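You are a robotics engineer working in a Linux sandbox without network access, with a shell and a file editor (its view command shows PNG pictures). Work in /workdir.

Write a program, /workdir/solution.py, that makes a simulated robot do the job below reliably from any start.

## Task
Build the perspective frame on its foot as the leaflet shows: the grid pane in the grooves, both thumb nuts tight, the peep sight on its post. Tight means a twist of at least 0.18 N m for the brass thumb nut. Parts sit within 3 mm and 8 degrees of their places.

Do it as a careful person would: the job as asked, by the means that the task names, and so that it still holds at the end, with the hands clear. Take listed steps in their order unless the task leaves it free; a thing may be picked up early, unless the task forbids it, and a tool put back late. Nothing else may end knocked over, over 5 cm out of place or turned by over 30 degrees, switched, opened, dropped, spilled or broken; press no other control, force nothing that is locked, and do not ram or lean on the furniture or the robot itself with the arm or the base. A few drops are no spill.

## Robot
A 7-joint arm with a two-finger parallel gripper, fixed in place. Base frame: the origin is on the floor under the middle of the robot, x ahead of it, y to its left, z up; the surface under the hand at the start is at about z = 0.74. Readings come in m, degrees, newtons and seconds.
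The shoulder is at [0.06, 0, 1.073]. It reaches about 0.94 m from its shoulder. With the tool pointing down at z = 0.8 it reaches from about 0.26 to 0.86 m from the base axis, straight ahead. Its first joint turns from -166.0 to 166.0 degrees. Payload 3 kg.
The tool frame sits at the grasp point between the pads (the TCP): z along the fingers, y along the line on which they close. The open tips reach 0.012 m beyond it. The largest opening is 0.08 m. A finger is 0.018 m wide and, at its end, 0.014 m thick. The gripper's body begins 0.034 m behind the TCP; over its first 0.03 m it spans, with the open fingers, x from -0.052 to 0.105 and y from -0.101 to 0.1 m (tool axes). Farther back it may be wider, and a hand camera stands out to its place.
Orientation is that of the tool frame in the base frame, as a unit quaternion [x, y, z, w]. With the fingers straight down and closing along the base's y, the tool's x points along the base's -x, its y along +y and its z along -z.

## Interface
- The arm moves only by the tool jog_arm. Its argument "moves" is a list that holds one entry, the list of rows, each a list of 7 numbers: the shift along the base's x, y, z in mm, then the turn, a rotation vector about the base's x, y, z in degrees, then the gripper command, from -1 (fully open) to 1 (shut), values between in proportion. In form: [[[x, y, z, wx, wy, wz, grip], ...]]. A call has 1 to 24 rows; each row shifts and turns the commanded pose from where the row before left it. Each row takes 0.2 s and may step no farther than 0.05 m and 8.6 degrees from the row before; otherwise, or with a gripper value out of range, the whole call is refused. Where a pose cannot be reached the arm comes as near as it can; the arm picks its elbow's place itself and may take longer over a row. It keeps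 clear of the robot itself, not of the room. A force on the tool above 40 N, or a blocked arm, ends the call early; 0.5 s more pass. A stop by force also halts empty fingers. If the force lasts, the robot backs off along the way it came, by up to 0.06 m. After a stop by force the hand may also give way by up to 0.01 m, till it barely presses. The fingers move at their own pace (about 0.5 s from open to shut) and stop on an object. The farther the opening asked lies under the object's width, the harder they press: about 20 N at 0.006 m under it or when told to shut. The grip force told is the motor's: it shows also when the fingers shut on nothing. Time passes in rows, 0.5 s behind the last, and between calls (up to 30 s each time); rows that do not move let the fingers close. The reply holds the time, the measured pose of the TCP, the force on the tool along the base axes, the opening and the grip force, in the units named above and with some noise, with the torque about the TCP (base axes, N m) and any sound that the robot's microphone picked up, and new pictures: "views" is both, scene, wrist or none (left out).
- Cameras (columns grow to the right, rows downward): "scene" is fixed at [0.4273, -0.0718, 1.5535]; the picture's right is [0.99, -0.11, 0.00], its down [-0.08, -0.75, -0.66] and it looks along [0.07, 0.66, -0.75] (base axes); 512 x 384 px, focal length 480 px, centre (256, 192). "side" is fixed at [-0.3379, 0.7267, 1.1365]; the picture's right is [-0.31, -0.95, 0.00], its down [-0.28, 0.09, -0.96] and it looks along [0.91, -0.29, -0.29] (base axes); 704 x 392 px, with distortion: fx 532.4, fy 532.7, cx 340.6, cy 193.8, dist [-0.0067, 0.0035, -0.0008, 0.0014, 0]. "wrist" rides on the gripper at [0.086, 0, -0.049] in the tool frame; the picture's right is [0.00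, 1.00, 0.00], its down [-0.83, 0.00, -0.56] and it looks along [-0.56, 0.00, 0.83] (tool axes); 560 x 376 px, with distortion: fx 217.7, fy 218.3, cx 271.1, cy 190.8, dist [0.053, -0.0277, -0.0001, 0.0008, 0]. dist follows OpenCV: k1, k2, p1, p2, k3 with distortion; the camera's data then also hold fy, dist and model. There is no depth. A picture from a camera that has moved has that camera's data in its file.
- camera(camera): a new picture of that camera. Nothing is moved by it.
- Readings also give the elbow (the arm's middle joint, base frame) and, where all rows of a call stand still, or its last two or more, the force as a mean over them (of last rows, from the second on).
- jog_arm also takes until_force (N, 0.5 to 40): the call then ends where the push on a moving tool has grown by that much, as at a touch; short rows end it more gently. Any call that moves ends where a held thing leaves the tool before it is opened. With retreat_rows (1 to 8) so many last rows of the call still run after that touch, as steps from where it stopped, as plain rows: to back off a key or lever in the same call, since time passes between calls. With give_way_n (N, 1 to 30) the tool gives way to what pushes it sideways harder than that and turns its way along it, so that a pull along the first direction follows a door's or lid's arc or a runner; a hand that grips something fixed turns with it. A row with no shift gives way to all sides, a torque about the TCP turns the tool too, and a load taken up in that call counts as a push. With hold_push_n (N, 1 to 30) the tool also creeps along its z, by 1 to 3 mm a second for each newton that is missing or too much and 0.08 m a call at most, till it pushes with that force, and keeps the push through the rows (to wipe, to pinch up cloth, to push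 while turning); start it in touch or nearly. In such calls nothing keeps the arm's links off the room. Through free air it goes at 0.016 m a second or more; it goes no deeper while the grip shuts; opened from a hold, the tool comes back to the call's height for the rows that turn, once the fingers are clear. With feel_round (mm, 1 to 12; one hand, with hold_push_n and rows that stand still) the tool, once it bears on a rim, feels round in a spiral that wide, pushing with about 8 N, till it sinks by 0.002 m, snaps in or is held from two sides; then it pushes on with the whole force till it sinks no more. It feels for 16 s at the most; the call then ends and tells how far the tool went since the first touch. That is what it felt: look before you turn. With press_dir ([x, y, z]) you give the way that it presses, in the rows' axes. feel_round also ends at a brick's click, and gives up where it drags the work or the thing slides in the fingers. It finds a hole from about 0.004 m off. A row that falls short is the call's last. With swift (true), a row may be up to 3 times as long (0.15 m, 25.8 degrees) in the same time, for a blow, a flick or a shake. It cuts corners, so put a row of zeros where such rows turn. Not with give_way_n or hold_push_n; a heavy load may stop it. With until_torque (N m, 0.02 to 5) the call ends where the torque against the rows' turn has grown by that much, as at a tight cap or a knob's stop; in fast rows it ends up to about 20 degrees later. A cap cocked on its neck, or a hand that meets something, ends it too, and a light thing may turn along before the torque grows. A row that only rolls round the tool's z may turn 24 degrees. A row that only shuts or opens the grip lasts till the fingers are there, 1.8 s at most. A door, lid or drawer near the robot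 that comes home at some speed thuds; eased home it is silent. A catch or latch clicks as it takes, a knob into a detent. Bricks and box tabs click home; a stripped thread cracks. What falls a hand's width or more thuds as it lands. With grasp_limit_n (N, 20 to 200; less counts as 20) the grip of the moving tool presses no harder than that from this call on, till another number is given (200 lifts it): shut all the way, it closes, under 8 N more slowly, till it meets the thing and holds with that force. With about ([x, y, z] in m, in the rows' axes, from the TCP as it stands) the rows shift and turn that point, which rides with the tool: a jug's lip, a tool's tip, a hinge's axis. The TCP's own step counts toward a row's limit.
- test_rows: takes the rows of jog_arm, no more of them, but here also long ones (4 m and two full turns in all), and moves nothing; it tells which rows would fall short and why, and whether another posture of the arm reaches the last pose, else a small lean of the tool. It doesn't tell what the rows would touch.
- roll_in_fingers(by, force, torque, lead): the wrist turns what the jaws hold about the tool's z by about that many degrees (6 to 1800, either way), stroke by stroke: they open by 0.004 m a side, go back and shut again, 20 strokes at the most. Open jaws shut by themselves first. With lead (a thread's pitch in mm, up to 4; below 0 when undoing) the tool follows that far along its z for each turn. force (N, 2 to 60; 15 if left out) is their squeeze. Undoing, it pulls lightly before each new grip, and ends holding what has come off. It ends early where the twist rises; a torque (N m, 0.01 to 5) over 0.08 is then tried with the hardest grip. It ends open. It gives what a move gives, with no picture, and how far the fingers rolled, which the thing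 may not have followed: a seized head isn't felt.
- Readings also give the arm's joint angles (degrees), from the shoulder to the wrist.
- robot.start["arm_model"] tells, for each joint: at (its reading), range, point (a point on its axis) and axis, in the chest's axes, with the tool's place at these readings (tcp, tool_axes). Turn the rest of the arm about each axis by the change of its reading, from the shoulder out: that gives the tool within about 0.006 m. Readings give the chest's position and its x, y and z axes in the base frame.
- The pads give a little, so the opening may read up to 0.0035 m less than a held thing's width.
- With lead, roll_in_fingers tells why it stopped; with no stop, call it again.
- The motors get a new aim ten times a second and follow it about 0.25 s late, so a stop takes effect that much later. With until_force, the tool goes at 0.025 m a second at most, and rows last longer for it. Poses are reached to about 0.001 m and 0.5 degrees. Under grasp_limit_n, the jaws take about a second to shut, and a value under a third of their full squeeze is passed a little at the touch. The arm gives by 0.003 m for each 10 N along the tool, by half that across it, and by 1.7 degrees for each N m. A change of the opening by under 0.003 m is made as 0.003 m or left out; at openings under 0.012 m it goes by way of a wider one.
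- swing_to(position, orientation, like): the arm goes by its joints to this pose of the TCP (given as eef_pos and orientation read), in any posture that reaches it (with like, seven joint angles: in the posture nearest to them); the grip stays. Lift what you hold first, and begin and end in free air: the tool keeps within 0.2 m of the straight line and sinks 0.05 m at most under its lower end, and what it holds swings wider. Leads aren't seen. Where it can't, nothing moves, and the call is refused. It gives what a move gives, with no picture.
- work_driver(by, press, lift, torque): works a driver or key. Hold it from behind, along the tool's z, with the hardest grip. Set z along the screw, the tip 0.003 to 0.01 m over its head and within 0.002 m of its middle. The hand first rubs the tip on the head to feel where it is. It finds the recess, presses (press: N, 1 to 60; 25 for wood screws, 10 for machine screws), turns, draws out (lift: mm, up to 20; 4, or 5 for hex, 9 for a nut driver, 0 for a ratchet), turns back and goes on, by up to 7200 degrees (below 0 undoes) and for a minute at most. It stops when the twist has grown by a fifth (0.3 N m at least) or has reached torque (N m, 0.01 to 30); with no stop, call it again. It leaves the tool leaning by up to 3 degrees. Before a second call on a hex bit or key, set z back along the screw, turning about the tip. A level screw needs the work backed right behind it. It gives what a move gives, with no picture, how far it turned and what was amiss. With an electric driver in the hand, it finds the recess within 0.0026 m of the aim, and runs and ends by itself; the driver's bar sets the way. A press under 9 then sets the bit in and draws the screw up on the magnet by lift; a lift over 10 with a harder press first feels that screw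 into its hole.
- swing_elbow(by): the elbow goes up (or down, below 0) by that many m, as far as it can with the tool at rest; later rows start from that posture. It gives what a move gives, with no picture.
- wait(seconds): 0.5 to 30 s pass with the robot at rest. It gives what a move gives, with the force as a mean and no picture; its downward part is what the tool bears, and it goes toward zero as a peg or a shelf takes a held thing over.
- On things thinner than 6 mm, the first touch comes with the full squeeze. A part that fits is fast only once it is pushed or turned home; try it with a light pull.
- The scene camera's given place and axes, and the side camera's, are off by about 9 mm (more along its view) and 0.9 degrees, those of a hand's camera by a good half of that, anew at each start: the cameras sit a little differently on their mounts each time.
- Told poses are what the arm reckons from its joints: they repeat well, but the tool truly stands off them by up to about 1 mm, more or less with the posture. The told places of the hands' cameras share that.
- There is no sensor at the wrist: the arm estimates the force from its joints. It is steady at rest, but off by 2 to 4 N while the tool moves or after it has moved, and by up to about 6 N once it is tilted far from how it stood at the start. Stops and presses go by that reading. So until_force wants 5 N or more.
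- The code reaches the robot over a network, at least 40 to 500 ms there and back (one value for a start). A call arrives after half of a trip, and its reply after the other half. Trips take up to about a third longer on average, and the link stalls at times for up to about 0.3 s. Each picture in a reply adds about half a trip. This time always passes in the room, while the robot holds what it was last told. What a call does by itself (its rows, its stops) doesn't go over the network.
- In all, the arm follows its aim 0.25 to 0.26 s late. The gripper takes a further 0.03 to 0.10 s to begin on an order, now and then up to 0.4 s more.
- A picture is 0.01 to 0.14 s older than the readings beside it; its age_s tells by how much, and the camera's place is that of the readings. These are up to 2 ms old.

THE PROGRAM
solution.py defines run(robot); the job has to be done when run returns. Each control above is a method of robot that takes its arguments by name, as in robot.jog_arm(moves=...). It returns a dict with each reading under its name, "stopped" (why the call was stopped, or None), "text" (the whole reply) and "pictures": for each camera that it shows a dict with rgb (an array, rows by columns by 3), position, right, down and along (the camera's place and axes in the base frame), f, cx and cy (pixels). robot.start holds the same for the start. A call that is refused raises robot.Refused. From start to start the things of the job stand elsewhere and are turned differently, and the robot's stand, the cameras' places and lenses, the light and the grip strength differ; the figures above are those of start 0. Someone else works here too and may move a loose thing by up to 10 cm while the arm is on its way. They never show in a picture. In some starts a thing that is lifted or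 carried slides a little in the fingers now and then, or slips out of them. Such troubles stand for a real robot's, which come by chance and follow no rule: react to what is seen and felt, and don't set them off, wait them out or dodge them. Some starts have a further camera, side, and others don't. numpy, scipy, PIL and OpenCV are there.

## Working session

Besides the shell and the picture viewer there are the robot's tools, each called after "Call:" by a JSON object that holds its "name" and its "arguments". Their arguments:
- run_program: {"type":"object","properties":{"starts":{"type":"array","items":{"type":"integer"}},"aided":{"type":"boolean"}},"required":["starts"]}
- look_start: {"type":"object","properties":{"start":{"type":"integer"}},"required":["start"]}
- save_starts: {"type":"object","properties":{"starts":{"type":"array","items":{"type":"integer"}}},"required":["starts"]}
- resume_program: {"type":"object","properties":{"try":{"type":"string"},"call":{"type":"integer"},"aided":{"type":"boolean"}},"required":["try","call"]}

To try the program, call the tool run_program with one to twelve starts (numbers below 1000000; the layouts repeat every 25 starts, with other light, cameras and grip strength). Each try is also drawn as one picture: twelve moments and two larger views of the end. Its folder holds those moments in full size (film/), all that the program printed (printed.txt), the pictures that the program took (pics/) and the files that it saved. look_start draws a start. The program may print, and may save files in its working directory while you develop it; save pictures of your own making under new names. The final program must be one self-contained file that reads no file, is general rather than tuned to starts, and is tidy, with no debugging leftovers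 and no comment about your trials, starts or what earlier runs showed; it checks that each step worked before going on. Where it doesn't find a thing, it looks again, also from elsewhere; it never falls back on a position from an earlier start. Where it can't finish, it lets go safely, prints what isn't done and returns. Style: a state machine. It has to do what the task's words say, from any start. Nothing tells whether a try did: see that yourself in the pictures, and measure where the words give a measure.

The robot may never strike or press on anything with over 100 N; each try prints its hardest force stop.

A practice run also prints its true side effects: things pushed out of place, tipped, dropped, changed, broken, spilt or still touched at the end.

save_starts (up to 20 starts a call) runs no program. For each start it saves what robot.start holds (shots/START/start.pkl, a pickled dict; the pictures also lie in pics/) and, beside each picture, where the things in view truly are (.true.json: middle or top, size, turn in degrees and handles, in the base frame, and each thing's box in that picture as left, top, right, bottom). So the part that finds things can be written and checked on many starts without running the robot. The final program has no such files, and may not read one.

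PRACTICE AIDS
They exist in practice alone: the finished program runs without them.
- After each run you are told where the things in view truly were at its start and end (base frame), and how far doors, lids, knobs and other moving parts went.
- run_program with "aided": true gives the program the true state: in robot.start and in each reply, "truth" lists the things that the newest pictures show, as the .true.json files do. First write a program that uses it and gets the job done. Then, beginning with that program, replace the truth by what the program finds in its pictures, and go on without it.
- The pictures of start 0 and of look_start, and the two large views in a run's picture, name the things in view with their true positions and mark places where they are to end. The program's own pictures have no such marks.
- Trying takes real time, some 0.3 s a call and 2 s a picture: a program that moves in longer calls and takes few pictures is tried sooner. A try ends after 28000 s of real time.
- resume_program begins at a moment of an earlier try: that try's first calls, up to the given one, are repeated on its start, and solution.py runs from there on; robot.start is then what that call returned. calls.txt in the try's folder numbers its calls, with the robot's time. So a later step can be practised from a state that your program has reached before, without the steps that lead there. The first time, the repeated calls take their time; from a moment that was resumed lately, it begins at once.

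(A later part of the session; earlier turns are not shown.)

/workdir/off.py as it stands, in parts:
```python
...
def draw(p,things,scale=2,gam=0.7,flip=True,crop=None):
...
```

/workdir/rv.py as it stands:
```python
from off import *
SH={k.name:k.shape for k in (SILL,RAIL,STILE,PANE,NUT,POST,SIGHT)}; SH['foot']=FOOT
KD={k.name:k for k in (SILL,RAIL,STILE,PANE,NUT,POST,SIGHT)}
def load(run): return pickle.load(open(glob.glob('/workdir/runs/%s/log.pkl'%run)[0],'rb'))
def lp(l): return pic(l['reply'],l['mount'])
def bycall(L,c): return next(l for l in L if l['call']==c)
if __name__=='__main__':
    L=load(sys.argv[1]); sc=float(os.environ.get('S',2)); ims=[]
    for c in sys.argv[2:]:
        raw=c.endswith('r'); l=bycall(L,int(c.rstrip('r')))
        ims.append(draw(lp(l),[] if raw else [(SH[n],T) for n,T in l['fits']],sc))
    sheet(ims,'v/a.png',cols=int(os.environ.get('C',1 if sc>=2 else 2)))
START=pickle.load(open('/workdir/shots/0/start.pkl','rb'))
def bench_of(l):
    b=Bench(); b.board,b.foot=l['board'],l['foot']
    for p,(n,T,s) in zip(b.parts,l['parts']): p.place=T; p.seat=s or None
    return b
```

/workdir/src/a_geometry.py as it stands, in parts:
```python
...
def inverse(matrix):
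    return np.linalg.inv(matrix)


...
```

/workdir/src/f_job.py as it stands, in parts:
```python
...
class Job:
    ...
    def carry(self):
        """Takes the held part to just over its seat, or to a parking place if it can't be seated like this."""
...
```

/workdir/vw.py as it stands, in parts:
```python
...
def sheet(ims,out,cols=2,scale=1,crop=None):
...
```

```bash
cd /workdir; cat /tmp/t13.txt | grep -c . ; grep -B12 NONE /tmp/t13.txt | grep "==\|NONE"; for s in 50 51 53 56 57 58 61 71; do echo "#### $s"; grep -n "SETBACK\|REFUSED\|SLID\|== find\|== park" runs/018_start$s/debug.txt | cut -c1-140 | awk -F: '{$1=""; print}' | uniq -c | head -24; done
```

```text
19
#### 50
      3    SLID
      1  == park the left thumb nut call 173
      1  == find the left thumb nut call 180
      1    SLID
      1  SETBACK the hand was stopped  stopped in row 1  the force on the tool passed its limit at 42 N (the readings are from after the stop); t
      5  SETBACK the hand was stopped  stopped in row 2  the force on the tool passed its limit at 40 N (the readings are from after the stop); t
#### 51
      1    SLID
      1  == park the right thumb nut call 146
      1  == find the right thumb nut call 152
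      1    SLID
      1  == park the left thumb nut call 190
      1  == find the left thumb nut call 196
      1    SLID
#### 53
      2    SLID
      1  SETBACK the head rail does not go in
      1  SETBACK no way to grasp the thumb nut
      1  == find the left thumb nut call 175
      1  SETBACK no way to grasp the thumb nut
      1  == find the left thumb nut call 183
      1  SETBACK no way to grasp the thumb nut
      1  == find the left thumb nut call 191
      1  SETBACK no way to grasp the thumb nut
      1  == find the left thumb nut call 199
      1  SETBACK no way to grasp the thumb nut
      1  == find the left thumb nut call 207
      1  SETBACK no way to grasp the thumb nut
#### 56
      4    SLID
#### 57
      1    SLID
      1  == park the right thumb nut call 144
      1    REFUSED it found no way there; nothing moved
      1  == find the right thumb nut call 152
      1  SETBACK no way to grasp the thumb nut
      1  == find the right thumb nut call 180
      1  SETBACK no way to grasp the thumb nut
      1  == find the right thumb nut call 206
      1  == find the right thumb nut call 234
      1  SETBACK no way to grasp the thumb nut
      1  == find the right thumb nut call 260
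      1  SETBACK no way to grasp the thumb nut
      1  == find the right thumb nut call 286
      1  SETBACK no way to grasp the thumb nut
      1  == find the right thumb nut call 312
      1  SETBACK no way to grasp the thumb nut
#### 58
      2    SLID
      1  SETBACK the grid pane does not go into its grooves
      1  SETBACK the grid pane slipped out of the fingers
      1  == find the grid pane call 121
      1  SETBACK the grid pane is nowhere to be seen
      1  == find the grid pane call 141
      1  SETBACK the grid pane is nowhere to be seen
      1  == find the grid pane call 161
      1  SETBACK the grid pane is nowhere to be seen
      1  == find the grid pane call 181
      1  SETBACK the grid pane is nowhere to be seen
#### 61
      1  == find the sill call 22
      1  SETBACK the sill slipped out of the fingers
      1  == find the sill call 44
      1  == park the sill call 72
      1  == find the sill call 79
      1    SLID
      1  SETBACK the head rail slipped out of the fingers
      1  == find the head rail call 194
      1  SETBACK the head rail is nowhere to be seen
      1  == find the head rail call 214
      1  SETBACK the head rail is nowhere to be seen
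      1  == find the head rail call 234
      1  SETBACK the head rail is nowhere to be seen
      1  == find the head rail call 254
      1  SETBACK the head rail is nowhere to be seen
      1  == find the head rail call 274
      1  SETBACK the head rail is nowhere to be seen
#### 71
      1  SETBACK the grid pane slipped out of the fingers
      1  == find the grid pane call 107
      1  SETBACK the grid pane is nowhere to be seen
      1  == find the grid pane call 127
      1  SETBACK the grid pane is nowhere to be seen
      1  == find the grid pane call 147
      1  SETBACK the grid pane is nowhere to be seen
      1  == find the grid pane call 167
      1  SETBACK the grid pane is nowhere to be seen
      1  == find the grid pane call 187
      1  SETBACK the grid pane is nowhere to be seen
```

```bash
cd /workdir && sed -n '/== pick the grid/,/== find the grid pane call 121/p' runs/018_start58/debug.txt | cut -c1-180 | tail -62; echo; sed -n '/== pick the grid/,/== find the grid pane call 107/p' runs/018_start71/debug.txt | cut -c1-180 | tail -28
```

```text
== pick the grid pane call 90
  picking 8.0 (171.8,90.9,115.9) z[ 0.26  0.07 -0.96] x-0 grasp [-68.  -0.  99.] 0.0036000000000000003 0.022
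   .91 t201 [-86.8  58.5 223.8] F [ 1.9 -1.6  0.9] T [0.24 0.24 0.02] op 32.8 0 q [49 41  2 76 -3 56  7]  
   .92 t204 [169.8  78.3 230.6] F [-0.4 -1.1 -0.9] T [ 0.   -0.16 -0.05] op 32.8 0 q [ 33  53   3  55 -18  67 -94]  
   .93 t205 [171.7  88.6 161.9] F [ 0.9 -3.  -1.3] T [0.38 0.16 0.04] op 32.8 0 q [ 33  60   3  52 -18  63 -93]  
   .94 t206 [171.8  87.7 160.6] F [ 0.5 -3.2 -0.3] T [0.39 0.18 0.08] op 21.8 0 q [ 33  60   3  52 -19  63 -93]  
   .95 t207 [171.8  87.7 160.6] F [ 0.4 -3.2 -0.3] T [0.38 0.17 0.07] op 21.8 0 q [ 33  60   3  52 -19  63 -93]  
  refit 0.68 0.56 [-0.01 0.06 0.01 | -0.01 -0.01 0.07] [0.05 0.00 0.01 | 0.00 -0.00 0.01]
   .96 t208 [172.2  89.8 143. ] F [ 1.6 -3.4  1.2] T [0.22 0.3  0.03] op 21.8 0 q [ 33  62   3  51 -19  62 -93]  
   .97 t210 [172.4  91.6 116.7] F [ 0.6 -2.  -0.7] T [ 0.06 -0.1  -0.02] op 21.8 0 q [ 33  65   3  49 -19  60 -93]  
   .98 t211 [172.   89.9 116.3] F [-0.3 -4.9 -0.5] T [-0.16 -0.06 -0.08] op 4.3 22 q [ 33  66   3  48 -19  61 -93]  
  opening 4.3
   .99 t213 [171.6  90.6 161. ] F [ 1.2 -1.3 -2.5] T [ 0.11  0.04 -0.08] op 3.7 22 q [ 33  61   3  50 -19  64 -94]  
== regrip the grid pane call 99
  standing (0.0,-190.0,0.0) z[-0. -0.  1.] x0 (-67.9,-190.0,99.4) z[ 0.26 -0.   -0.97] x-0
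   .100 t215 [165.3  61.3 341.3] F [ 0.8 -3.5 -2. ] T [0.35 0.06 0.02] op 3.7 22 q [ 34  45   2  52 -16  77 -98]  
   .101 t218 [ -68.3 -190.2  129.2] F [ 1.9 -2.5 -1.5] T [ 0.18  0.25 -0.06] op 3.7 22 q [ 50  15   4 132 -26  38 -60]  
   .102 t219 [ -68.1 -189.8  109.5] F [ 1.8 -2.8 -0.6] T [0.11 0.2  0.11] op 3.7 22 q [ 52  18   1 132 -27  36 -59]  
   .103 t221 [ -67.7 -190.1  100.3] F [ 0.1 -1.3  0.8] T [ 0.16 -0.01  0.06] op 3.7 22 q [ 52  19   1 132 -28  35 -58] stopped in row 6: the force on the tool changed by as much as
   .104 t223 [ -67.7 -190.1  100.3] F [ 0.2 -1.2  0.3] T [ 0.14 -0.03  0.09] op 12.8 0 q [ 52  19   1 132 -27  35 -59]  
   .105 t225 [   8.2 -190.2   98.9] F [-1.2 -1.8 -0.9] T [ 0.16 -0.06  0.03] op 12.8 0 q [ 33  18   9 135  -6  27 -88]  
   .106 t226 [   7.9 -190.5   98.8] F [-0.8 -1.1 -0.5] T [ 0.1   0.01 -0.04] op 3.7 22 q [ 33  18   9 135  -6  27 -88]  
   .107 t227 [   7.9 -190.5   98.8] F [-0.8 -1.1 -0.6] T [ 0.11 -0.06 -0.  ] op 3.7 22 q [ 33  18   9 135  -6  27 -88]  
      truth grid pane [   0.2 -190.3   54.1] yaw 0 tilt 0
  along 1.10
   .108 t228 [   8.5 -190.5  128.9] F [ 0.6 -0.8 -2.5] T [-0.04  0.12  0.04] op 3.7 22 q [ 32  14  10 135  -4  31 -90]  
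== carry the grid pane call 108
  seating 1.2597580925987068e-05 0 0.014
   .109 t231 [  6.2  49.7 343.2] F [ 0.6 -1.8 -3.1] T [ 0.13  0.01 -0.14] op 3.7 22 q [ 42  42   3  54  -2  83 -91]  
   .110 t232 [  6.5  60.  272.9] F [ 0.8 -0.9 -1.4] T [-0.05  0.13 -0.1 ] op 3.7 22 q [ 41  45   3  60  -3  75 -91]  
== slot the grid pane call 110
   .111 t233 [  6.5  59.7 272.5] F [ 0.6 -0.7 -1.7] T [-0.11  0.11 -0.1 ] op 3.7 22 q [ 41  45   3  60  -3  75 -91]  
      truth grid pane [ -0.7  59.3 228.2] yaw 0 tilt 0
  other 0.60 [0.77 0.46 6.00 | 0.43 6.68 -0.11]
  hold 0.46 [-0.03 0.33 -0.05 | 0.09 0.00 -0.06] slid 0.54 [0.49 0.36 -1.35 | 0.33 0.59 0.01] apart 2.6
  foot 0.95 210 [0.08 0.18 -0.13 | 0.01 -0.01 0.00]
   .112 t235 [  8.2  60.1 264.8] F [-0.3 -0.6 -0.1] T [-0.04  0.03 -0.16] op 3.7 22 q [ 40  46   4  60  -1  75 -91]  
  over     [-2.03 0.07 0.31 | 0.05 2.08 -0.36] h 117.2 (7.2) t 235 F [-0.3 -0.6 -0.1] 
   .113 t240 [  8.1  60.3 257.2] F [-0.4 -2.1 -0.3] T [ 0.21 -0.04  0.02] op 3.7 22 q [ 40  46   4  60  -1  74 -91]  
  first    [-2.84 -0.01 0.39 | -0.13 2.50 -0.36] h 109.6 (-0.4) t 240 F [-0.4 -2.1 -0.3] 
   .114 t241 [ 12.1  59.9 256.6] F [-0.8 -2.8 -1.7] T [ 0.11 -0.11  0.04] op 3.7 22 q [ 40  46   4  60  -1  74 -92]  
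  pushed   [1.12 -0.42 0.39 | -0.13 2.50 -0.36] h 109.0 (-1.0) t 241 F [-0.8 -2.8 -1.7] 
   .115 t247 [  7.8  60.3 253.4] F [ 1.  -2.8 -1.3] T [ 0.17  0.03 -0.09] op 3.7 22 q [ 41  46   4  61  -3  73 -90]  
  second   [1.05 0.23 0.01 | 0.01 0.08 -0.46] h 105.8 (-4.2) t 247 F [ 1.  -2.8 -1.3] 
   .116 t248 [  7.5  60.1 243.4] F [ 1.2 -1.6 -0.4] T [ 0.13 -0.01  0.01] op 3.7 22 q [ 41  46   4  62  -3  72 -91]  
   .117 t249 [  7.4  60.1 243.6] F [ 1.2 -1.6 -0.3] T [ 0.13 -0.01  0.02] op 3.7 22 q [ 41  46   4  62  -3  72 -91]  
      truth grid pane [ -0.   60.  199.2] yaw 0 tilt 0
  other 0.62 [-2.09 0.30 0.65 | 0.26 1.16 0.18]
  hold 0.35 [-0.06 0.28 -0.07 | -0.06 0.01 -0.13] slid 0.52 [1.65 0.31 -1.83 | 0.55 2.39 0.02] apart 7.7
  SLID
  entered  [6.43 0.72 -0.13 | 0.47 -2.31 -0.03] h 97.8 (-12.2) t 249 F [ 1.2 -1.6 -0.3] 
   .118 t251 [  6.2  59.8 286.4] F [-0.5 -1.6 -3.6] T [ 0.02 -0.05 -0.03] op 3.7 22 q [ 41  45   4  57  -3  78 -90]  
SETBACK the grid pane does not go into its grooves
== recover the grid pane call 118
== regrip the grid pane call 118
  standing (0.0,-35.0,36.9) z[-0. -0.  1.] x0 (5.1,-34.7,134.0) z[-0.04 -0.01 -1.  ] x0
   .119 t252 [  5.8  39.9 356. ] F [-0.3 -1.8 -2.7] T [ 0.17 -0.04 -0.01] op 3.7 22 q [ 42  40   2  57  -1  84 -91]  
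   .120 t255 [  5.5 -34.4 163.9] F [ 0.4  0.7 -0.9] T [-0.01  0.12  0.02] op 0.0 17 q [ 41  32   2  99   2  50 -94] the held thing left the tool; the commanded pose is now the meas
SETBACK the grid pane slipped out of the fingers
== recover the grid pane call 120
   .121 t257 [  5.3 -35.  194.4] F [ 0.7 -2.1 -0.9] T [ 0.08 -0.04 -0.05] op 0.0 18 q [ 40  29   2  98   1  53 -93]  
== find the grid pane call 121

   .89 t180 [170.1  71.3 230.7] F [-0.7 -0.7 -1.4] T [0.01 0.14 0.16] op 32.8 0 q [ 43  50  -1  57 -15  72  92]  
   .90 t182 [171.7  90.8 160.9] F [-0.1 -0.8 -1.9] T [0.01 0.08 0.14] op 32.8 0 q [ 43  62  -2  48 -14  70  92]  
   .91 t183 [172.   90.7 160.7] F [-0.6 -1.2 -1.3] T [0.19 0.01 0.1 ] op 21.8 0 q [ 43  62  -2  48 -14  70  92]  
   .92 t183 [172.   90.7 160.7] F [-0.7 -1.1 -1.6] T [0.17 0.01 0.11] op 21.8 0 q [ 43  62  -2  48 -14  70  92]  
  refit 0.68 0.65 [-0.01 -0.01 0.05 | -0.01 0.00 0.03] [-0.44 -0.07 -0.04 | -0.00 0.00 -0.04]
   .93 t184 [171.9  90.9 141.2] F [-0.8  0.2  0.6] T [-0.01  0.07  0.11] op 21.8 0 q [ 43  63  -2  48 -15  69  92]  
   .94 t186 [171.8  90.9 116. ] F [ 0.6 -0.6 -0.5] T [0.06 0.18 0.3 ] op 21.8 0 q [ 43  65  -2  48 -15  67  93]  
   .95 t187 [171.7  90.7 116. ] F [ 0.7 -1.3 -0.2] T [0.08 0.19 0.3 ] op 3.7 24 q [ 43  65  -2  48 -15  67  93]  
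  opening 3.7
   .96 t190 [171.5  90.5 160.2] F [ 0.5  0.1 -2.4] T [0.01 0.16 0.05] op 3.7 24 q [ 43  61  -2  48 -14  70  92]  
== regrip the grid pane call 96
  standing (-0.0,-128.0,12.0) z[ 0. -0.  1.] x-0 (67.8,-128.0,111.2) z[-0.26  0.   -0.97] x-0
   .97 t191 [170.3  80.9 190.5] F [ 0.1  0.7 -1.7] T [-0.03  0.18  0.08] op 3.7 24 q [ 43  56  -2  54 -14  70  92]  
   .98 t196 [  68.1 -128.5  391.5] F [ 1.1  1.9 -2.4] T [-0.29  0.29  0.07] op 3.7 25 q [ 34   3   8 107  15  72 -98]  
   .99 t198 [  67.8 -127.9  141.5] F [ 1.7 -0.  -0.9] T [-0.11  0.09  0.09] op 3.7 24 q [  40   21    4  121   21   40 -108]  
   .100 t199 [  67.8 -127.9  120.7] F [ 0.9 -1.5 -2.5] T [0.15 0.11 0.22] op 3.7 24 q [  40   23    4  121   22   38 -109]  
   .101 t201 [  67.8 -127.2  111.7] F [ 1.4 -2.3 -0.4] T [0.09 0.23 0.12] op 3.7 25 q [  39   24    5  121   22   37 -109] stopped in row 7: the force on the tool changed by as muc
   .102 t202 [  67.5 -128.1  111.9] F [ 1.1 -2.4 -0.2] T [0.08 0.33 0.16] op 12.8 0 q [  39   24    5  121   22   37 -109]  
   .103 t204 [   8.2 -127.4  110.9] F [ 0.2 -0.9 -0.6] T [0.19 0.15 0.26] op 12.8 0 q [ 56  24  -3 121   3  35 -84]  
   .104 t204 [   8.2 -127.4  110.8] F [ 0.8 -0.9 -0.3] T [0.23 0.21 0.21] op 3.7 24 q [ 56  24  -3 121   3  34 -84]  
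   .105 t205 [   8.2 -127.4  110.8] F [ 0.8 -0.9 -0.2] T [0.24 0.23 0.21] op 3.7 24 q [ 56  24  -3 121   3  34 -84]  
      truth grid pane [  -0.7 -127.1   66.4] yaw -180 tilt 0
  along -0.70
   .106 t206 [   8.2 -127.8  140.5] F [ 0.2 -1.1 -0.4] T [0.16 0.19 0.09] op 0.0 19 q [ 55  21  -3 121   2  38 -84] stopped in row 1: the held thing left the tool; the commanded po
SETBACK the grid pane slipped out of the fingers
== recover the grid pane call 106
   .107 t208 [   8.6 -128.1  170.9] F [ 0.7 -0.1 -0.6] T [0.09 0.16 0.04] op 0.0 19 q [ 55  18  -3 121   2  42 -84]  
== find the grid pane call 107
```

```bash
cd /workdir && f(){ sed -n "/$2/,/$3/p" runs/018_start$1/debug.txt | sed 's/ T \[[^]]*\]//; s/ q \[[^]]*\]//' | cut -c1-170; }; f 61 '== pick the sill call 1' '== find the sill call 44' | tail -32; echo ....; f 61 '== pick the head' 'search head' | grep -v "^   \.\(19[6-9]\|2\)" | tail -40; for s in 50 51 53 56 57 58 61 71; do grep -m1 -A3 "  opening" runs/018_start$s/debug.txt | grep -o "op [0-9.]* [0-9]*" | head -1; done
```

```text
== find the sill call 22
   .23 t70 [-170.1  -28.6   72.4] F [ 0.7 -0.7 -0.1] op 80.0 0  
   .24 t71 [-169.4  -28.8  142.6] F [ 0.3 -1.1  0.6] op 80.0 0  
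   .25 t75 [-168.5   -8.9  191.2] F [ 0.9 -0.1  1.2] op 80.0 0  
   .26 t76 [-168.2   -8.   121.8] F [ 1.1 -1.2 -0.2] op 80.0 0  
   .27 t77 [-168.2   -8.4  121.4] F [ 1.1 -0.9 -1.1] op 80.0 0  
   .28 t78 [-168.2   -8.6  150.7] F [-0.1 -0.6 -0.9] op 80.0 0  
   .29 t82 [-165.9    7.3  191.4] F [ 0.2 -1.2 -0.5] op 80.0 0  
   .30 t83 [-166.1    7.3  121.5] F [ 0.  -1.8  1.2] op 80.0 0  
   .31 t84 [-166.4    7.1  121.6] F [ 0.3 -1.4  1. ] op 80.0 0  
   .32 t85 [-166.8    7.5  190.7] F [ 0.  -1.6 -0.1] op 80.0 0  
   .33 t92 [-179.1   -0.9  151.7] F [ 1.6 -1.3  0.4] op 80.0 0  
   .34 t93 [-179.4   -0.   122.3] F [-1.3 -1.3  1.5] op 80.0 0  
   .35 t94 [-179.4   -1.   121.3] F [-2.3 -0.7  0.8] op 80.0 0  
  guess sill 0.01 (-170.4,-0.3,21.9) z[0.   0.01 1.  ] x90
  search sill ('0.70', '(-222.1,-15.5,21.9) z[0. 0. 1.] x94')
== pick the sill call 35
  picking 14.7 (-217.4,-88.9,30.8) z[-0.02  0.26 -0.97] x-86 grasp [-73.55  -0.    17.8 ] 0.0268 0.045
   .36 t104 [-217.4  -89.1  145.6] F [-0.   0.3  0. ] op 80.0 0  
   .37 t105 [-217.3  -88.9   76.3] F [-0.5  0.6  0.9] op 80.0 0  
   .38 t106 [-217.1  -89.2   76. ] F [-0.6  0.6  0.5] op 45.1 0  
   .39 t106 [-217.1  -89.2   76. ] F [-0.5  0.5  0.5] op 45.1 0  
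  refit 0.66 0.66 [-0.05 -0.02 0.01 | 0.00 0.03 0.00] [0.03 -0.15 -0.23 | -0.00 -0.00 -0.05]
   .40 t108 [-217.4  -88.6   55.9] F [-1.4 -0.6  1. ] op 45.1 0  
   .41 t109 [-217.1  -89.    30.6] F [-1.8 -1.1  0.9] op 45.1 0  
   .42 t111 [-217.2  -89.1   30.6] F [-1.8 -1.8  1.7] op 26.5 21  
  opening 26.5
   .43 t113 [-217.5  -89.1   68.7] F [ 0.6 -0.2 -0.8] op 0.0 14 stopped in row 1: the held thing left the tool; the commanded pose is now the measured one ['stopped in ro
SETBACK the sill slipped out of the fingers
== recover the sill call 43
   .44 t114 [-217.3  -89.1   98.8] F [-0.1 -0.6  0.2] op 0.0 14  
== find the sill call 44
....
== pick the head rail call 183
  picking 5.3 (-147.3,-164.2,25.1) z[ 0.25  0.34 -0.91] x5 grasp [-47.67   0.    14.69] 0.018000000000000002 0.03
   .184 t354 [-145.5 -177.6  187.9] F [-0.8 -0.1 -0. ] op 13.8 0  
   .185 t356 [-145.2 -177.4   67.9] F [-1.3 -0.6 -0.3] op 13.8 0  
   .186 t357 [-145.1 -177.5   68. ] F [-0.8 -0.8 -0.8] op 29.9 0  
   .187 t358 [-145.1 -177.5   68. ] F [-0.6 -0.8 -0.9] op 29.9 0  
  refit 0.85 0.75 [-0.02 -0.21 0.33 | 0.07 -0.11 -0.07] [0.03 -0.11 -0.05 | 0.00 0.15 -0.09]
   .188 t358 [-146.4 -171.5   49. ] F [-1.6 -1.6 -0. ] op 29.9 0  
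   .189 t360 [-146.9 -164.4   25.3] F [-1.6 -1.4 -0.5] op 29.9 0  
   .190 t361 [-146.9 -164.5   25.5] F [-1.2 -1.2  0.3] op 17.3 21  
  opening 17.3
   .191 t364 [-147.1 -164.4   70.4] F [-0.5 -1.9 -3.4] op 17.3 20  
   .192 t364 [-147.2 -164.3   70.2] F [-0.6 -2.  -3.3] op 17.3 21  
      truth head rail [-194.7 -169.9   58. ] yaw -171 tilt 17
  hold 0.82 [-0.02 0.10 0.01 | -0.07 -0.10 0.12] slid 0.84 [-0.46 0.09 0.59 | -0.15 -0.04 0.12] apart 0.9
== carry the head rail call 192
  seating 0.4831292461800121 0 0.027
   .193 t368 [-55.8   8.5 250.7] F [ 1.2 -1.3  1.5] op 0.0 16 the held thing left the tool; the commanded pose is now the measured one ['stopped: the held thing left the 
SETBACK the head rail slipped out of the fingers
== recover the head rail call 193
   .194 t370 [-57.1   7.  278.2] F [ 0.7 -1.4  1. ] op 0.0 17  
== find the head rail call 194
   .195 t371 [-57.1   6.9 278.4] F [ 0.8 -1.3  1.1] op 79.6 0  
      truth head rail [-59.7  38.8 132. ] yaw 84 tilt 120
  search head rail ('0.12', '(-66.4,100.3,161.2) z[-0.96 -0.21 -0.16] x-79')
op 26.5 25
op 26.5 24
op 26.4 33
op 26.5 33
op 26.5 30
op 26.5 22
op 0.0 14
op 26.4 24
```

```bash
cd /workdir && f(){ sed -n "/$2/,/$3/p" runs/018_start$1/debug.txt | sed 's/ T \[[^]]*\]//; s/ q \[[^]]*\]//' | cut -c1-170; }; f 50 '== pick the post' 'SETBACK' | tail -32; echo ....; f 57 '== pick the right thumb' 'SETBACK' | grep -v "^   \.1\(5[4-9]\|[67]\)" | tail -42
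```

```text
== pick the post call 208
  picking 0.4 (200.2,0.0,57.2) z[-0.   -0.01 -1.  ] x1 grasp [ 0. -0. 41.] 0.01 0.028
   .209 t719 [200.4   0.1 222.4] F [-0.4 -0.8 -1.3] op 35.7 0  
   .210 t720 [200.7   1.  102.5] F [ 1.1 -0.4 -0.5] op 35.7 0  
   .211 t721 [200.5   0.6 102.1] F [ 0.7  0.3 -1.7] op 27.8 0  
   .212 t722 [200.6   0.7 102.1] F [ 0.8  0.2 -1.7] op 27.8 0  
  refit 0.74 0.67 [0.11 0.05 -0.11 | -0.00 0.00 -0.22] [0.16 0.00 0.01 | -0.00 0.00 -0.22]
   .213 t724 [201.    0.1  82. ] F [ 0.  -1.3 -0.6] op 27.8 0  
   .214 t725 [201.1   0.6  57.3] F [-0.4  0.1  1.8] op 27.8 0  
   .215 t727 [200.7   0.   57. ] F [-1.1  0.5 -0.2] op 9.7 25  
  opening 9.700000000000001
   .216 t729 [200.8  -0.1 101.9] F [ 0.1 -0.4 -1.2] op 9.6 25  
   .217 t730 [200.8  -0.1 101.7] F [ 0.1 -0.4 -1.2] op 9.6 25  
      truth sight post [201.1   0.1  96.6] yaw 0 tilt 0
  hold 0.75 [-0.05 0.32 -0.15 | 0.23 -0.23 -0.02] slid 0.78 [-0.43 0.31 -0.27 | 0.34 0.22 -0.05] apart 0.6
== carry the post call 217
  seating 2.2467210527971026e-05 0 0.02
   .218 t736 [ -0.8 -68.8 272.8] F [ 0.7  1.8 -0.7] op 5.0 24  
   .219 t738 [ -2.3 -65.4 107.4] F [-1.1 -4.5 29.5] op 5.5 25  
== insert the post call 219
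   .220 t739 [ -2.7 -65.5 107.4] F [-1.8 -4.1 29.5] op 5.4 25  
      truth sight post [ -1.1 -66.3  70.5] yaw -180 tilt 8
  other 0.46 [0.40 -0.08 9.42 | 0.59 21.94 0.11]
  hold 0.20 [0.01 -0.41 0.00 | 0.08 0.03 -0.00] slid 0.35 [0.47 -0.10 0.94 | 1.10 3.39 -0.05] apart 3.3
  SLID
  foot 0.88 73 [0.43 -0.04 0.16 | 0.01 -0.01 0.13]
   .221 t740 [ -4.8 -64.1 107.4] F [-0.4 -2.7  4. ] op 5.5 25 stopped in row 1: the force on the tool passed its limit at 42 N (the readings are from af ['stopped in row 
SETBACK the hand was stopped: stopped in row 1: the force on the tool passed its limit at 42 N (the readings are from after the stop); the commanded pose is now the measu
....
  picking 6.5 (-91.0,-48.1,52.9) z[ 0.04 -0.01 -1.  ] x-93 grasp [ 0. -0. 16.] 0.0273 0.045
   .232 t438 [-92.8 -47.7  97.9] F [ 2.2 -0.4 -0.3] op 79.6 0  
   .233 t439 [-92.8 -47.6  97.9] F [ 1.6 -0.4 -0.4] op 44.5 0  
   .234 t440 [-92.8 -47.6  97.9] F [ 1.4 -0.4 -0.4] op 44.5 0  
  refit 0.52 0.33 [-0.16 -0.15 -0.02 | 0.16 0.04 0.24] [-0.65 0.26 0.10 | -0.00 0.06 0.07]
== find the right thumb nut call 234
   .235 t441 [-92.8 -47.7  97.9] F [ 1.5 -0.5 -0.4] op 79.6 0  
   .236 t443 [-96.5 -54.4 143.7] F [ 0.4  0.4 -1.8] op 79.6 0  
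   .237 t444 [-96.4 -54.3 143.4] F [ 0.5  0.5 -1.9] op 79.6 0  
   .238 t449 [-81.1 -39.2 192.9] F [ 0.7 -1.3 -2.2] op 79.6 0  
   .239 t450 [-80.9 -39.1 192.8] F [ 0.9 -1.1 -2.3] op 79.6 0  
   .240 t452 [-58.6 -69.8 136.5] F [ 1.6  0.1 -3.1] op 79.6 0  
   .241 t452 [-58.8 -70.  136.2] F [ 1.5  0.1 -3.2] op 79.6 0  
  guess thumb nut 0.44 (-90.1,-48.1,43.7) z[-0.09  0.02  1.  ] x-62
  search thumb nut ('0.46', '(-90.5,-47.9,43.5) z[-0.03  0.02  1.  ] x166')
   .242 t458 [-109.8  -69.9  250.2] F [-0.  -0.1 -2.6] op 79.6 0  
   .243 t459 [-109.6  -69.9  250.3] F [-0.1 -0.2 -2.5] op 79.6 0  
   .244 t462 [-249.7 -110.3  249.8] F [ 1.3  0.5 -1.4] op 79.6 0  
   .245 t462 [-249.6 -110.3  249.9] F [ 1.3  0.5 -1.5] op 79.6 0  
   .246 t465 [-130.2  -39.8  250.1] F [-0.8 -0.6 -1.4] op 79.6 0  
   .247 t466 [-130.3  -39.8  250. ] F [-0.8 -0.5 -1.5] op 79.6 0  
   .248 t468 [  0.2 -70.  240. ] F [-0.5  1.1 -2. ] op 79.6 0  
   .249 t469 [  0.2 -70.  239.9] F [-0.6  1.  -2.1] op 79.6 0  
   .250 t471 [ 69.9 -40.1 240.1] F [-1.1 -0.7 -0.2] op 79.6 0  
   .251 t472 [ 69.9 -40.1 239.8] F [-1.4 -1.4 -0.5] op 79.6 0  
   .252 t473 [ 280.3 -100.2  240.1] F [-1.6 -1.  -1.3] op 79.6 0  
   .253 t474 [ 280.2 -100.2  240.1] F [-1.3 -0.9 -1.3] op 79.6 0  
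   .254 t477 [ 229.8 -120.1  240.1] F [ 1.1 -0.4 -1.6] op 79.6 0  
   .255 t477 [ 229.9 -120.   240.3] F [ 1.2 -0.4 -1.7] op 79.6 0  
   .256 t479 [  -0.7 -130.4  240.2] F [ 1.4 -0.8 -1.3] op 79.6 0  
   .257 t480 [  -0.1 -130.1  240. ] F [ 1.2 -0.6 -0.6] op 79.6 0  
   .258 t482 [129.5 -90.1 239.8] F [-0.8 -1.3 -1.2] op 79.6 0  
   .259 t483 [129.5 -90.1 240. ] F [-0.9 -1.3 -1.2] op 79.6 0  
  search thumb nut ('0.56', '(-91.0,-47.9,42.5) z[ 0.05 -0.06  1.  ] x166')
== pick the right thumb nut call 259
SETBACK no way to grasp the thumb nut
== pick the right thumb nut call 285
SETBACK no way to grasp the thumb nut
== pick the right thumb nut call 311
SETBACK no way to grasp the thumb nut
== pick the right thumb nut call 337
SETBACK no way to grasp the thumb nut
```

```bash
cd /workdir && for s in 50 51 53 56 57 58 61 71; do echo "## $s"; grep -v "^   \.\|truth\|other" runs/018_start$s/debug.txt | awk '/^== /{st=$0} /^  hold/{h=$0} /SLID/{print substr(st,4,34), substr(h,8,4), substr(h,index(h,"slid"))}'; done; grep -h "sound\|thud" runs/018_start*/debug.txt | cut -c1-20,120-330 | head
```

```text
## 50
insert the sill call 29 0.45 slid 0.65 [1.02 0.31 0.65 | 0.45 -2.00 -0.01] apart 3.6
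insert the left stile call 76 0.80 slid 0.85 [-1.07 0.28 0.34 | 0.09 -1.35 0.06] apart 3.3
pick the left thumb nut call 164 0.42 slid 0.63 [-5.84 0.09 1.26 | -0.34 7.53 -0.02] apart 6.3
insert the post call 219 0.20 slid 0.35 [0.47 -0.10 0.94 | 1.10 3.39 -0.05] apart 3.3
## 51
pick the right thumb nut call 137 0.23 slid 0.48 [-6.71 0.18 1.52 | 0.06 6.67 -0.01] apart 7.1
pick the left thumb nut call 181 0.34 slid 0.49 [-1.70 -0.04 1.29 | 0.39 3.16 -0.05] apart 2.5
insert the post call 236 0.70 slid 0.82 [-0.83 0.20 -0.01 | 0.09 -2.51 0.03] apart 2.7
## 53
pick the left stile call 65 0.79 slid 0.88 [-1.09 0.05 0.42 | 0.26 0.22 -0.00] apart 1.2
insert the head rail call 136 0.35 slid 0.72 [-0.35 0.12 1.24 | -0.02 4.08 0.02] apart 10.0
## 56
pick the post call 174 0.74 slid 0.78 [1.09 0.31 -0.55 | 0.11 1.09 0.04] apart 1.9
insert the post call 186 0.70 slid 0.74 [-0.78 -0.02 -0.05 | -0.07 -1.24 -0.06] apart 1.5
pick the peep sight call 196 0.38 slid 0.70 [-4.95 0.21 0.17 | -0.11 12.90 -0.01] apart 8.0
insert the peep sight call 208 0.64 slid 0.73 [-1.03 -0.02 1.53 | -0.10 -1.50 -0.01] apart 2.5
## 57
pick the right thumb nut call 135 0.36 slid 0.57 [-1.70 0.06 1.30 | 0.01 -10.08 -0.00] apart 6.2
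## 58
insert the sill call 29 0.18 slid 0.56 [0.12 0.57 1.19 | 0.07 -3.68 -0.14] apart 10.0
slot the grid pane call 110 0.35 slid 0.52 [1.65 0.31 -1.83 | 0.55 2.39 0.02] apart 7.7
## 61
insert the sill call 100 0.42 slid 0.68 [0.64 0.19 0.46 | -0.09 -2.30 0.17] apart 3.9
## 71
```

```bash
cd /workdir && f(){ sed -n "/$2/,/$3/p" runs/018_start$1/debug.txt | sed 's/ T \[[^]]*\]//; s/ q \[[^]]*\]//' | cut -c1-150; }; f 57 '== pick the right thumb nut call 13' 'SETBACK' | grep -v "^   \.1\(5[4-9]\|[67]\)" | head -38; grep -h "truth" runs/018_start61/debug.txt | sed -n 10,16p; grep -c . runs/018_start61/calls.txt;  cat /tmp/t13.txt | cut -c1-150
```

```text
== pick the right thumb nut call 135
  picking 23.4 (189.0,-170.8,23.1) z[-0.19 -0.06 -0.98] x81 grasp [-6.36 -6.36  7.  ] 0.0273 0.045
   .136 t258 [ 197.4 -172.6  187.8] F [ 0.4  2.5 -2. ] op 27.2 0  
   .137 t259 [ 196.8 -171.5   67.3] F [ 0.6  0.8 -1.4] op 27.2 0  
   .138 t260 [ 196.8 -172.    67.2] F [ 1.   0.3 -1.6] op 45.2 0  
   .139 t261 [ 196.8 -172.    67.2] F [ 0.9  0.2 -1.6] op 45.2 0  
  refit 0.55 0.46 [0.33 0.03 0.21 | -0.61 -1.46 -0.13] [0.04 0.07 0.61 | -0.20 -0.19 -0.01]
   .140 t262 [ 193.5 -171.2   47.2] F [0.9 0.9 0.5] op 45.2 0  
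   .141 t264 [ 189.2 -170.7   22.7] F [ 1.   0.1 -0.2] op 45.2 0  
   .142 t265 [ 189.4 -170.7   22.8] F [ 0.8  0.4 -0.1] op 26.2 29  
  opening 26.200000000000003
   .143 t267 [ 189.4 -170.9   68. ] F [ 1.3  0.6 -3.7] op 26.2 30  
   .144 t268 [ 189.4 -170.9   67.8] F [ 1.5  0.6 -3.7] op 26.2 29  
      truth brass thumb nut [ 188.1 -169.2   59.7] yaw -7 tilt 90
  other 0.57 [-1.70 0.06 1.30 | 0.01 -10.08 -0.00]
  hold 0.36 [-0.04 0.06 -0.19 | -0.00 -0.02 -0.00] slid 0.57 [-1.70 0.06 1.30 | 0.01 -10.08 -0.00] apart 6.2
  SLID
== carry the right thumb nut call 144
== park the right thumb nut call 144
  parking (-72.2,-70.1,56.9) z[ 0.24  0.91 -0.34] x75 (-70.0,-62.0,44.4) z[0. 0. 1.] x30
  REFUSED it found no way there; nothing moved
   .145 t274 [ 116.  -148.3   79.2] F [ 0.1 -0.8 -1. ] op 26.2 29  
   .146 t280 [ -5.  -83.3 132.7] F [-0.1  1.6 -0.3] op 26.2 29  
   .147 t282 [-72.3 -69.9 156.6] F [ 1.5  0.6 -1.2] op 26.2 29  
   .148 t283 [-72.1 -70.4  86.5] F [ 1.8 -0.2 -0.6] op 26.2 29  
   .149 t284 [-72.  -70.5  64.7] F [-0.3  1.3 -1.7] op 26.2 29  
   .150 t284 [-71.7 -70.3  57.2] F [ 0.4 -0.5 -0.2] op 26.2 29  
   .151 t285 [-72.2 -70.3  57. ] F [ 0.4  0.4 -0.1] op 38.1 0  
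   .152 t286 [-72.9 -70.2 101.8] F [ 0.1 -0.1 -1.1] op 38.1 0  
== find the right thumb nut call 152
   .153 t288 [-72.7 -70.2 101.4] F [-0.1 -0.1 -1.6] op 79.6 0  
      truth brass thumb nut [-91.3 -47.1  43.9] yaw -3 tilt 180
  guess thumb nut 0.17 (-70.0,-62.5,44.4) z[-0.   -0.01  1.  ] x30
  search thumb nut ('0.44', '(-90.3,-48.1,43.7) z[-0.08 -0.02  1.  ] x-154')
  search thumb nut ('0.56', '(-90.6,-48.1,42.4) z[-0.02 -0.    1.  ] x147')
== pick the right thumb nut call 179
SETBACK no way to grasp the thumb nut
      truth frame foot [ 0.4 -0.1 95. ] yaw 0 tilt 0
      truth perspective frame leaflet [  0.2 264.4 133.1] yaw 0 tilt 0
      truth lipped sill [-220.9  -17.8   21. ] yaw 94 tilt 0
      truth lipped sill [-220.9  -17.8   66. ] yaw 94 tilt 0
      truth lipped sill [-200.4  -29.8   21. ] yaw 60 tilt 0
      truth lipped sill [-199.7  -30.6   66. ] yaw 60 tilt 0
      truth lipped sill [  0.4  60.7 200. ] yaw -180 tilt 2
294
== 109
sill         2.1 g[-28.   0.  18.] w27 op45 (-172,-28,29) z[-0.  0. -1.] cam90 roll0 seat 0.0 lean 0.0 (28,60,55) z[ 0.  0. -1.] cam-180 0.7s
right stile  1.3 g[  0.   0. 101.] w18 op36 (-304,-50,113) z[-0.  0. -1.] cam1 roll0 seat 0.0 lean 0.0 (87,60,150) z[ 0.  0. -1.] cam-180 1.5s
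left stile   8.4 g[  0.  -3. 103.] w23 op41 (-304,47,115) z[-0.    0.5  -0.87] cam-90 roll-0 seat 3.0 lean 0.0 (-88,57,152) z[-0.    0.5  -0.87] cam-9
grid pane    3.8 g[-50.   0.  99.] w4 op22 (190,91,116) z[ 0.13  0.   -0.99] cam180 roll0 seat 0.1 lean 0.0 (50,60,148) z[-0.13  0.   -0.99] cam0 0.3s
head rail    3.6 g[73.  0. 15.] w18 op36 (-251,-3,28) z[ 0.    0.13 -0.99] cam-91 roll0 seat 0.1 lean 0.0 (73,60,173) z[-0.13  0.   -0.99] cam0 0.7s
right thumb  2.5 g[ 0.  0. 16.] w27 op45 (250,17,29) z[-0.  0. -1.] cam166 roll0 seat 0.0 lean 0.0 (90,60,187) z[ 0.  0. -1.] cam30 1.5s
left thumb n 23.5 g[ 0.  0. 16.] w27 op45 (94,-171,19) z[ 0.    0.72 -0.69] cam94 roll4 seat 3.6 lean 0.0 (-90,60,187) z[ 0.  0. -1.] cam90 0.9s
post         0.4 g[ 0.  0. 41.] w10 op28 (200,-0,57) z[-0.  0. -1.] cam0 roll0 seat 0.0 lean 0.0 (-0,-68,64) z[ 0.  0. -1.] cam0 0.2s
peep sight   0.8 g[ 0.  0. 30.] w5 op23 (262,-142,43) z[-0.  0. -1.] cam-9 roll-0 seat 0.0 lean 0.0 (-0,-68,113) z[ 0.  0. -1.] cam0 0.3s
== 112
sill         1.5 g[-28.   0.  15.] w27 op45 (-170,-29,28) z[ 0.  0. -1.] cam90 roll0 seat 0.0 lean 0.0 (-28,60,52) z[ 0.  0. -1.] cam0 0.4s
right stile  1.5 g[  0.   0. 101.] w18 op36 (-303,-50,114) z[-0.13 -0.   -0.99] cam1 roll0 seat 0.2 lean 0.0 (87,60,150) z[ 0.13  0.   -0.99] cam180 0
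left stile   2.1 g[  0.  -0. 101.] w23 op41 (-303,50,113) z[-0.    0.13 -0.99] cam90 roll0 seat 0.1 lean 0.0 (-87,59,149) z[ 0.    0.13 -0.99] cam90 0
Traceback (most recent call last):
  File "/workdir/t13.py", line 25, in <module>
    print('%-12s %.1f g%s w%.0f op%.0f'%(seat.name[4:16],r[0],(G.poses[r[1]][:3,3]*1000).round(),G.widths[r[1]]*1000,r[3]*1000),desc(bo,r[2]),'roll%.0
                                                                                                                                                      
TypeError: 'NoneType' object is not subscriptable
```

```bash
cd /workdir && python - <<'E'
from rv import *
ims=[]
for r,c in (('018_start50',173),('018_start51',146),('018_start51',190),('018_start56',205)):
    L=load(r); l=bycall(L,c); p=lp(l); n,T=l['fits'][0]
    tr=min((np.array(t['centre']) for t in l['reply']['truth']),key=lambda q:np.linalg.norm(q-p.tool[:3,3]))
    print(r,c,'truth in tool',carry(inverse(p.tool),tr)*1000,'fit',carry(inverse(p.tool)@T,SH[n].middle)*1000)
    S=pickle.load(open('runs/%s/snaps.pkl'%r,'rb'))
    for th in ([],[(SH[n],T)]): ims.append(draw(p,th,4,crop=(carry(T,SH[n].middle),54)))
sheet(ims,'v/a.png',4)
E
grep -A12 "== pick the left thumb nut call 164" runs/018_start50/debug.txt | cut -c1-140; grep "truth brass" runs/018_start50/debug.txt
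```

```text
018_start50 173 truth in tool [-0.3   0.15  9.7 ] fit [-4.74  0.14  9.94]
018_start51 146 truth in tool [-0.12  0.31  9.9 ] fit [-5.43  0.17 10.77]
018_start51 190 truth in tool [-0.78  0.25  9.87] fit [-1.05 -0.1  10.08]
== pick the left thumb nut call 164
  picking 2.7 (263.3,-23.8,28.8) z[ 0.  0. -1.] x-19 grasp [ 0. -0. 16.] 0.0273 0.045
   .165 t502 [ 91.   59.9 260.6] F [ 0.1 -1.4 -0.3] T [0.16 0.13 0.01] op 36.5 0 q [ 32  46  21  62 -15  73 -50]  
   .166 t504 [263.4 -24.3  73.9] F [0.6 0.4 0.5] T [0.11 0.11 0.01] op 36.5 0 q [ 29  46   2  89  -1  45 -85]  
   .167 t506 [263.2 -24.2  74. ] F [0.6 0.3 0.5] T [0.11 0.11 0.01] op 44.5 0 q [ 29  46   1  89  -1  45 -85]  
   .168 t507 [263.2 -24.2  74. ] F [0.6 0.4 0.5] T [0.11 0.11 0.01] op 44.5 0 q [ 29  46   1  89  -1  45 -85]  
  refit 0.69 0.65 [-0.32 -0.08 0.46 | 0.00 0.00 -0.31] [-0.05 -0.01 -0.01 | -0.00 -0.00 -0.07]
   .169 t508 [263.  -24.4  53.9] F [-0.3  0.4 -3.2] T [0.17 0.06 0.02] op 44.5 0 q [ 29  48   1  89  -1  44 -84]  
   .170 t510 [263.  -24.5  29.4] F [-0.8  1.2 -1. ] T [0.02 0.01 0.05] op 44.5 0 q [ 29  51   2  88  -2  42 -84]  
   .171 t511 [262.8 -24.6  29. ] F [-1.1  1.  -1. ] T [0.12 0.04 0.02] op 26.8 25 q [ 29  51   2  88  -2  42 -84]  
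  opening 26.8
   .172 t514 [263.1 -24.5  74.2] F [ 1.5 -2.9 -3. ] T [ 0.34  0.07 -0.17] op 26.8 25 q [ 28  46   2  89  -2  45 -84]  
   .173 t515 [263.  -24.5  74.3] F [ 1.2 -2.6 -2.9] T [ 0.34  0.08 -0.19] op 26.8 26 q [ 28  46   2  89  -2  45 -84]  
      truth brass thumb nut [264.1 -23.2  19.6] yaw -157 tilt 0
      truth brass thumb nut [305.8 -81.9  19.6] yaw -166 tilt 0
      truth brass thumb nut [305.8 -81.9  64.6] yaw -166 tilt 1
      truth brass thumb nut [ 91.5  60.2 200.6] yaw 63 tilt 1
      truth brass thumb nut [ 91.5  60.2 177.6] yaw 40 tilt 0
      truth brass thumb nut [262.7 -24.6  64.6] yaw -157 tilt 1
      truth brass thumb nut [-65.4 -61.4  43.5] yaw -138 tilt 0
      truth brass thumb nut [-66.1 -62.1  88.5] yaw -137 tilt 1
      truth brass thumb nut [-88.8  60.9 200.6] yaw 88 tilt 1
      truth brass thumb nut [-90.2  59.5 177.6] yaw 64 tilt 0Traceback (most recent call last):
  File "<stdin>", line 4, in <module>
  File "/workdir/rv.py", line 6, in bycall
    def bycall(L,c): return next(l for l in L if l['call']==c)
                            ~~~~^^^^^^^^^^^^^^^^^^^^^^^^^^^^^^
StopIteration
```

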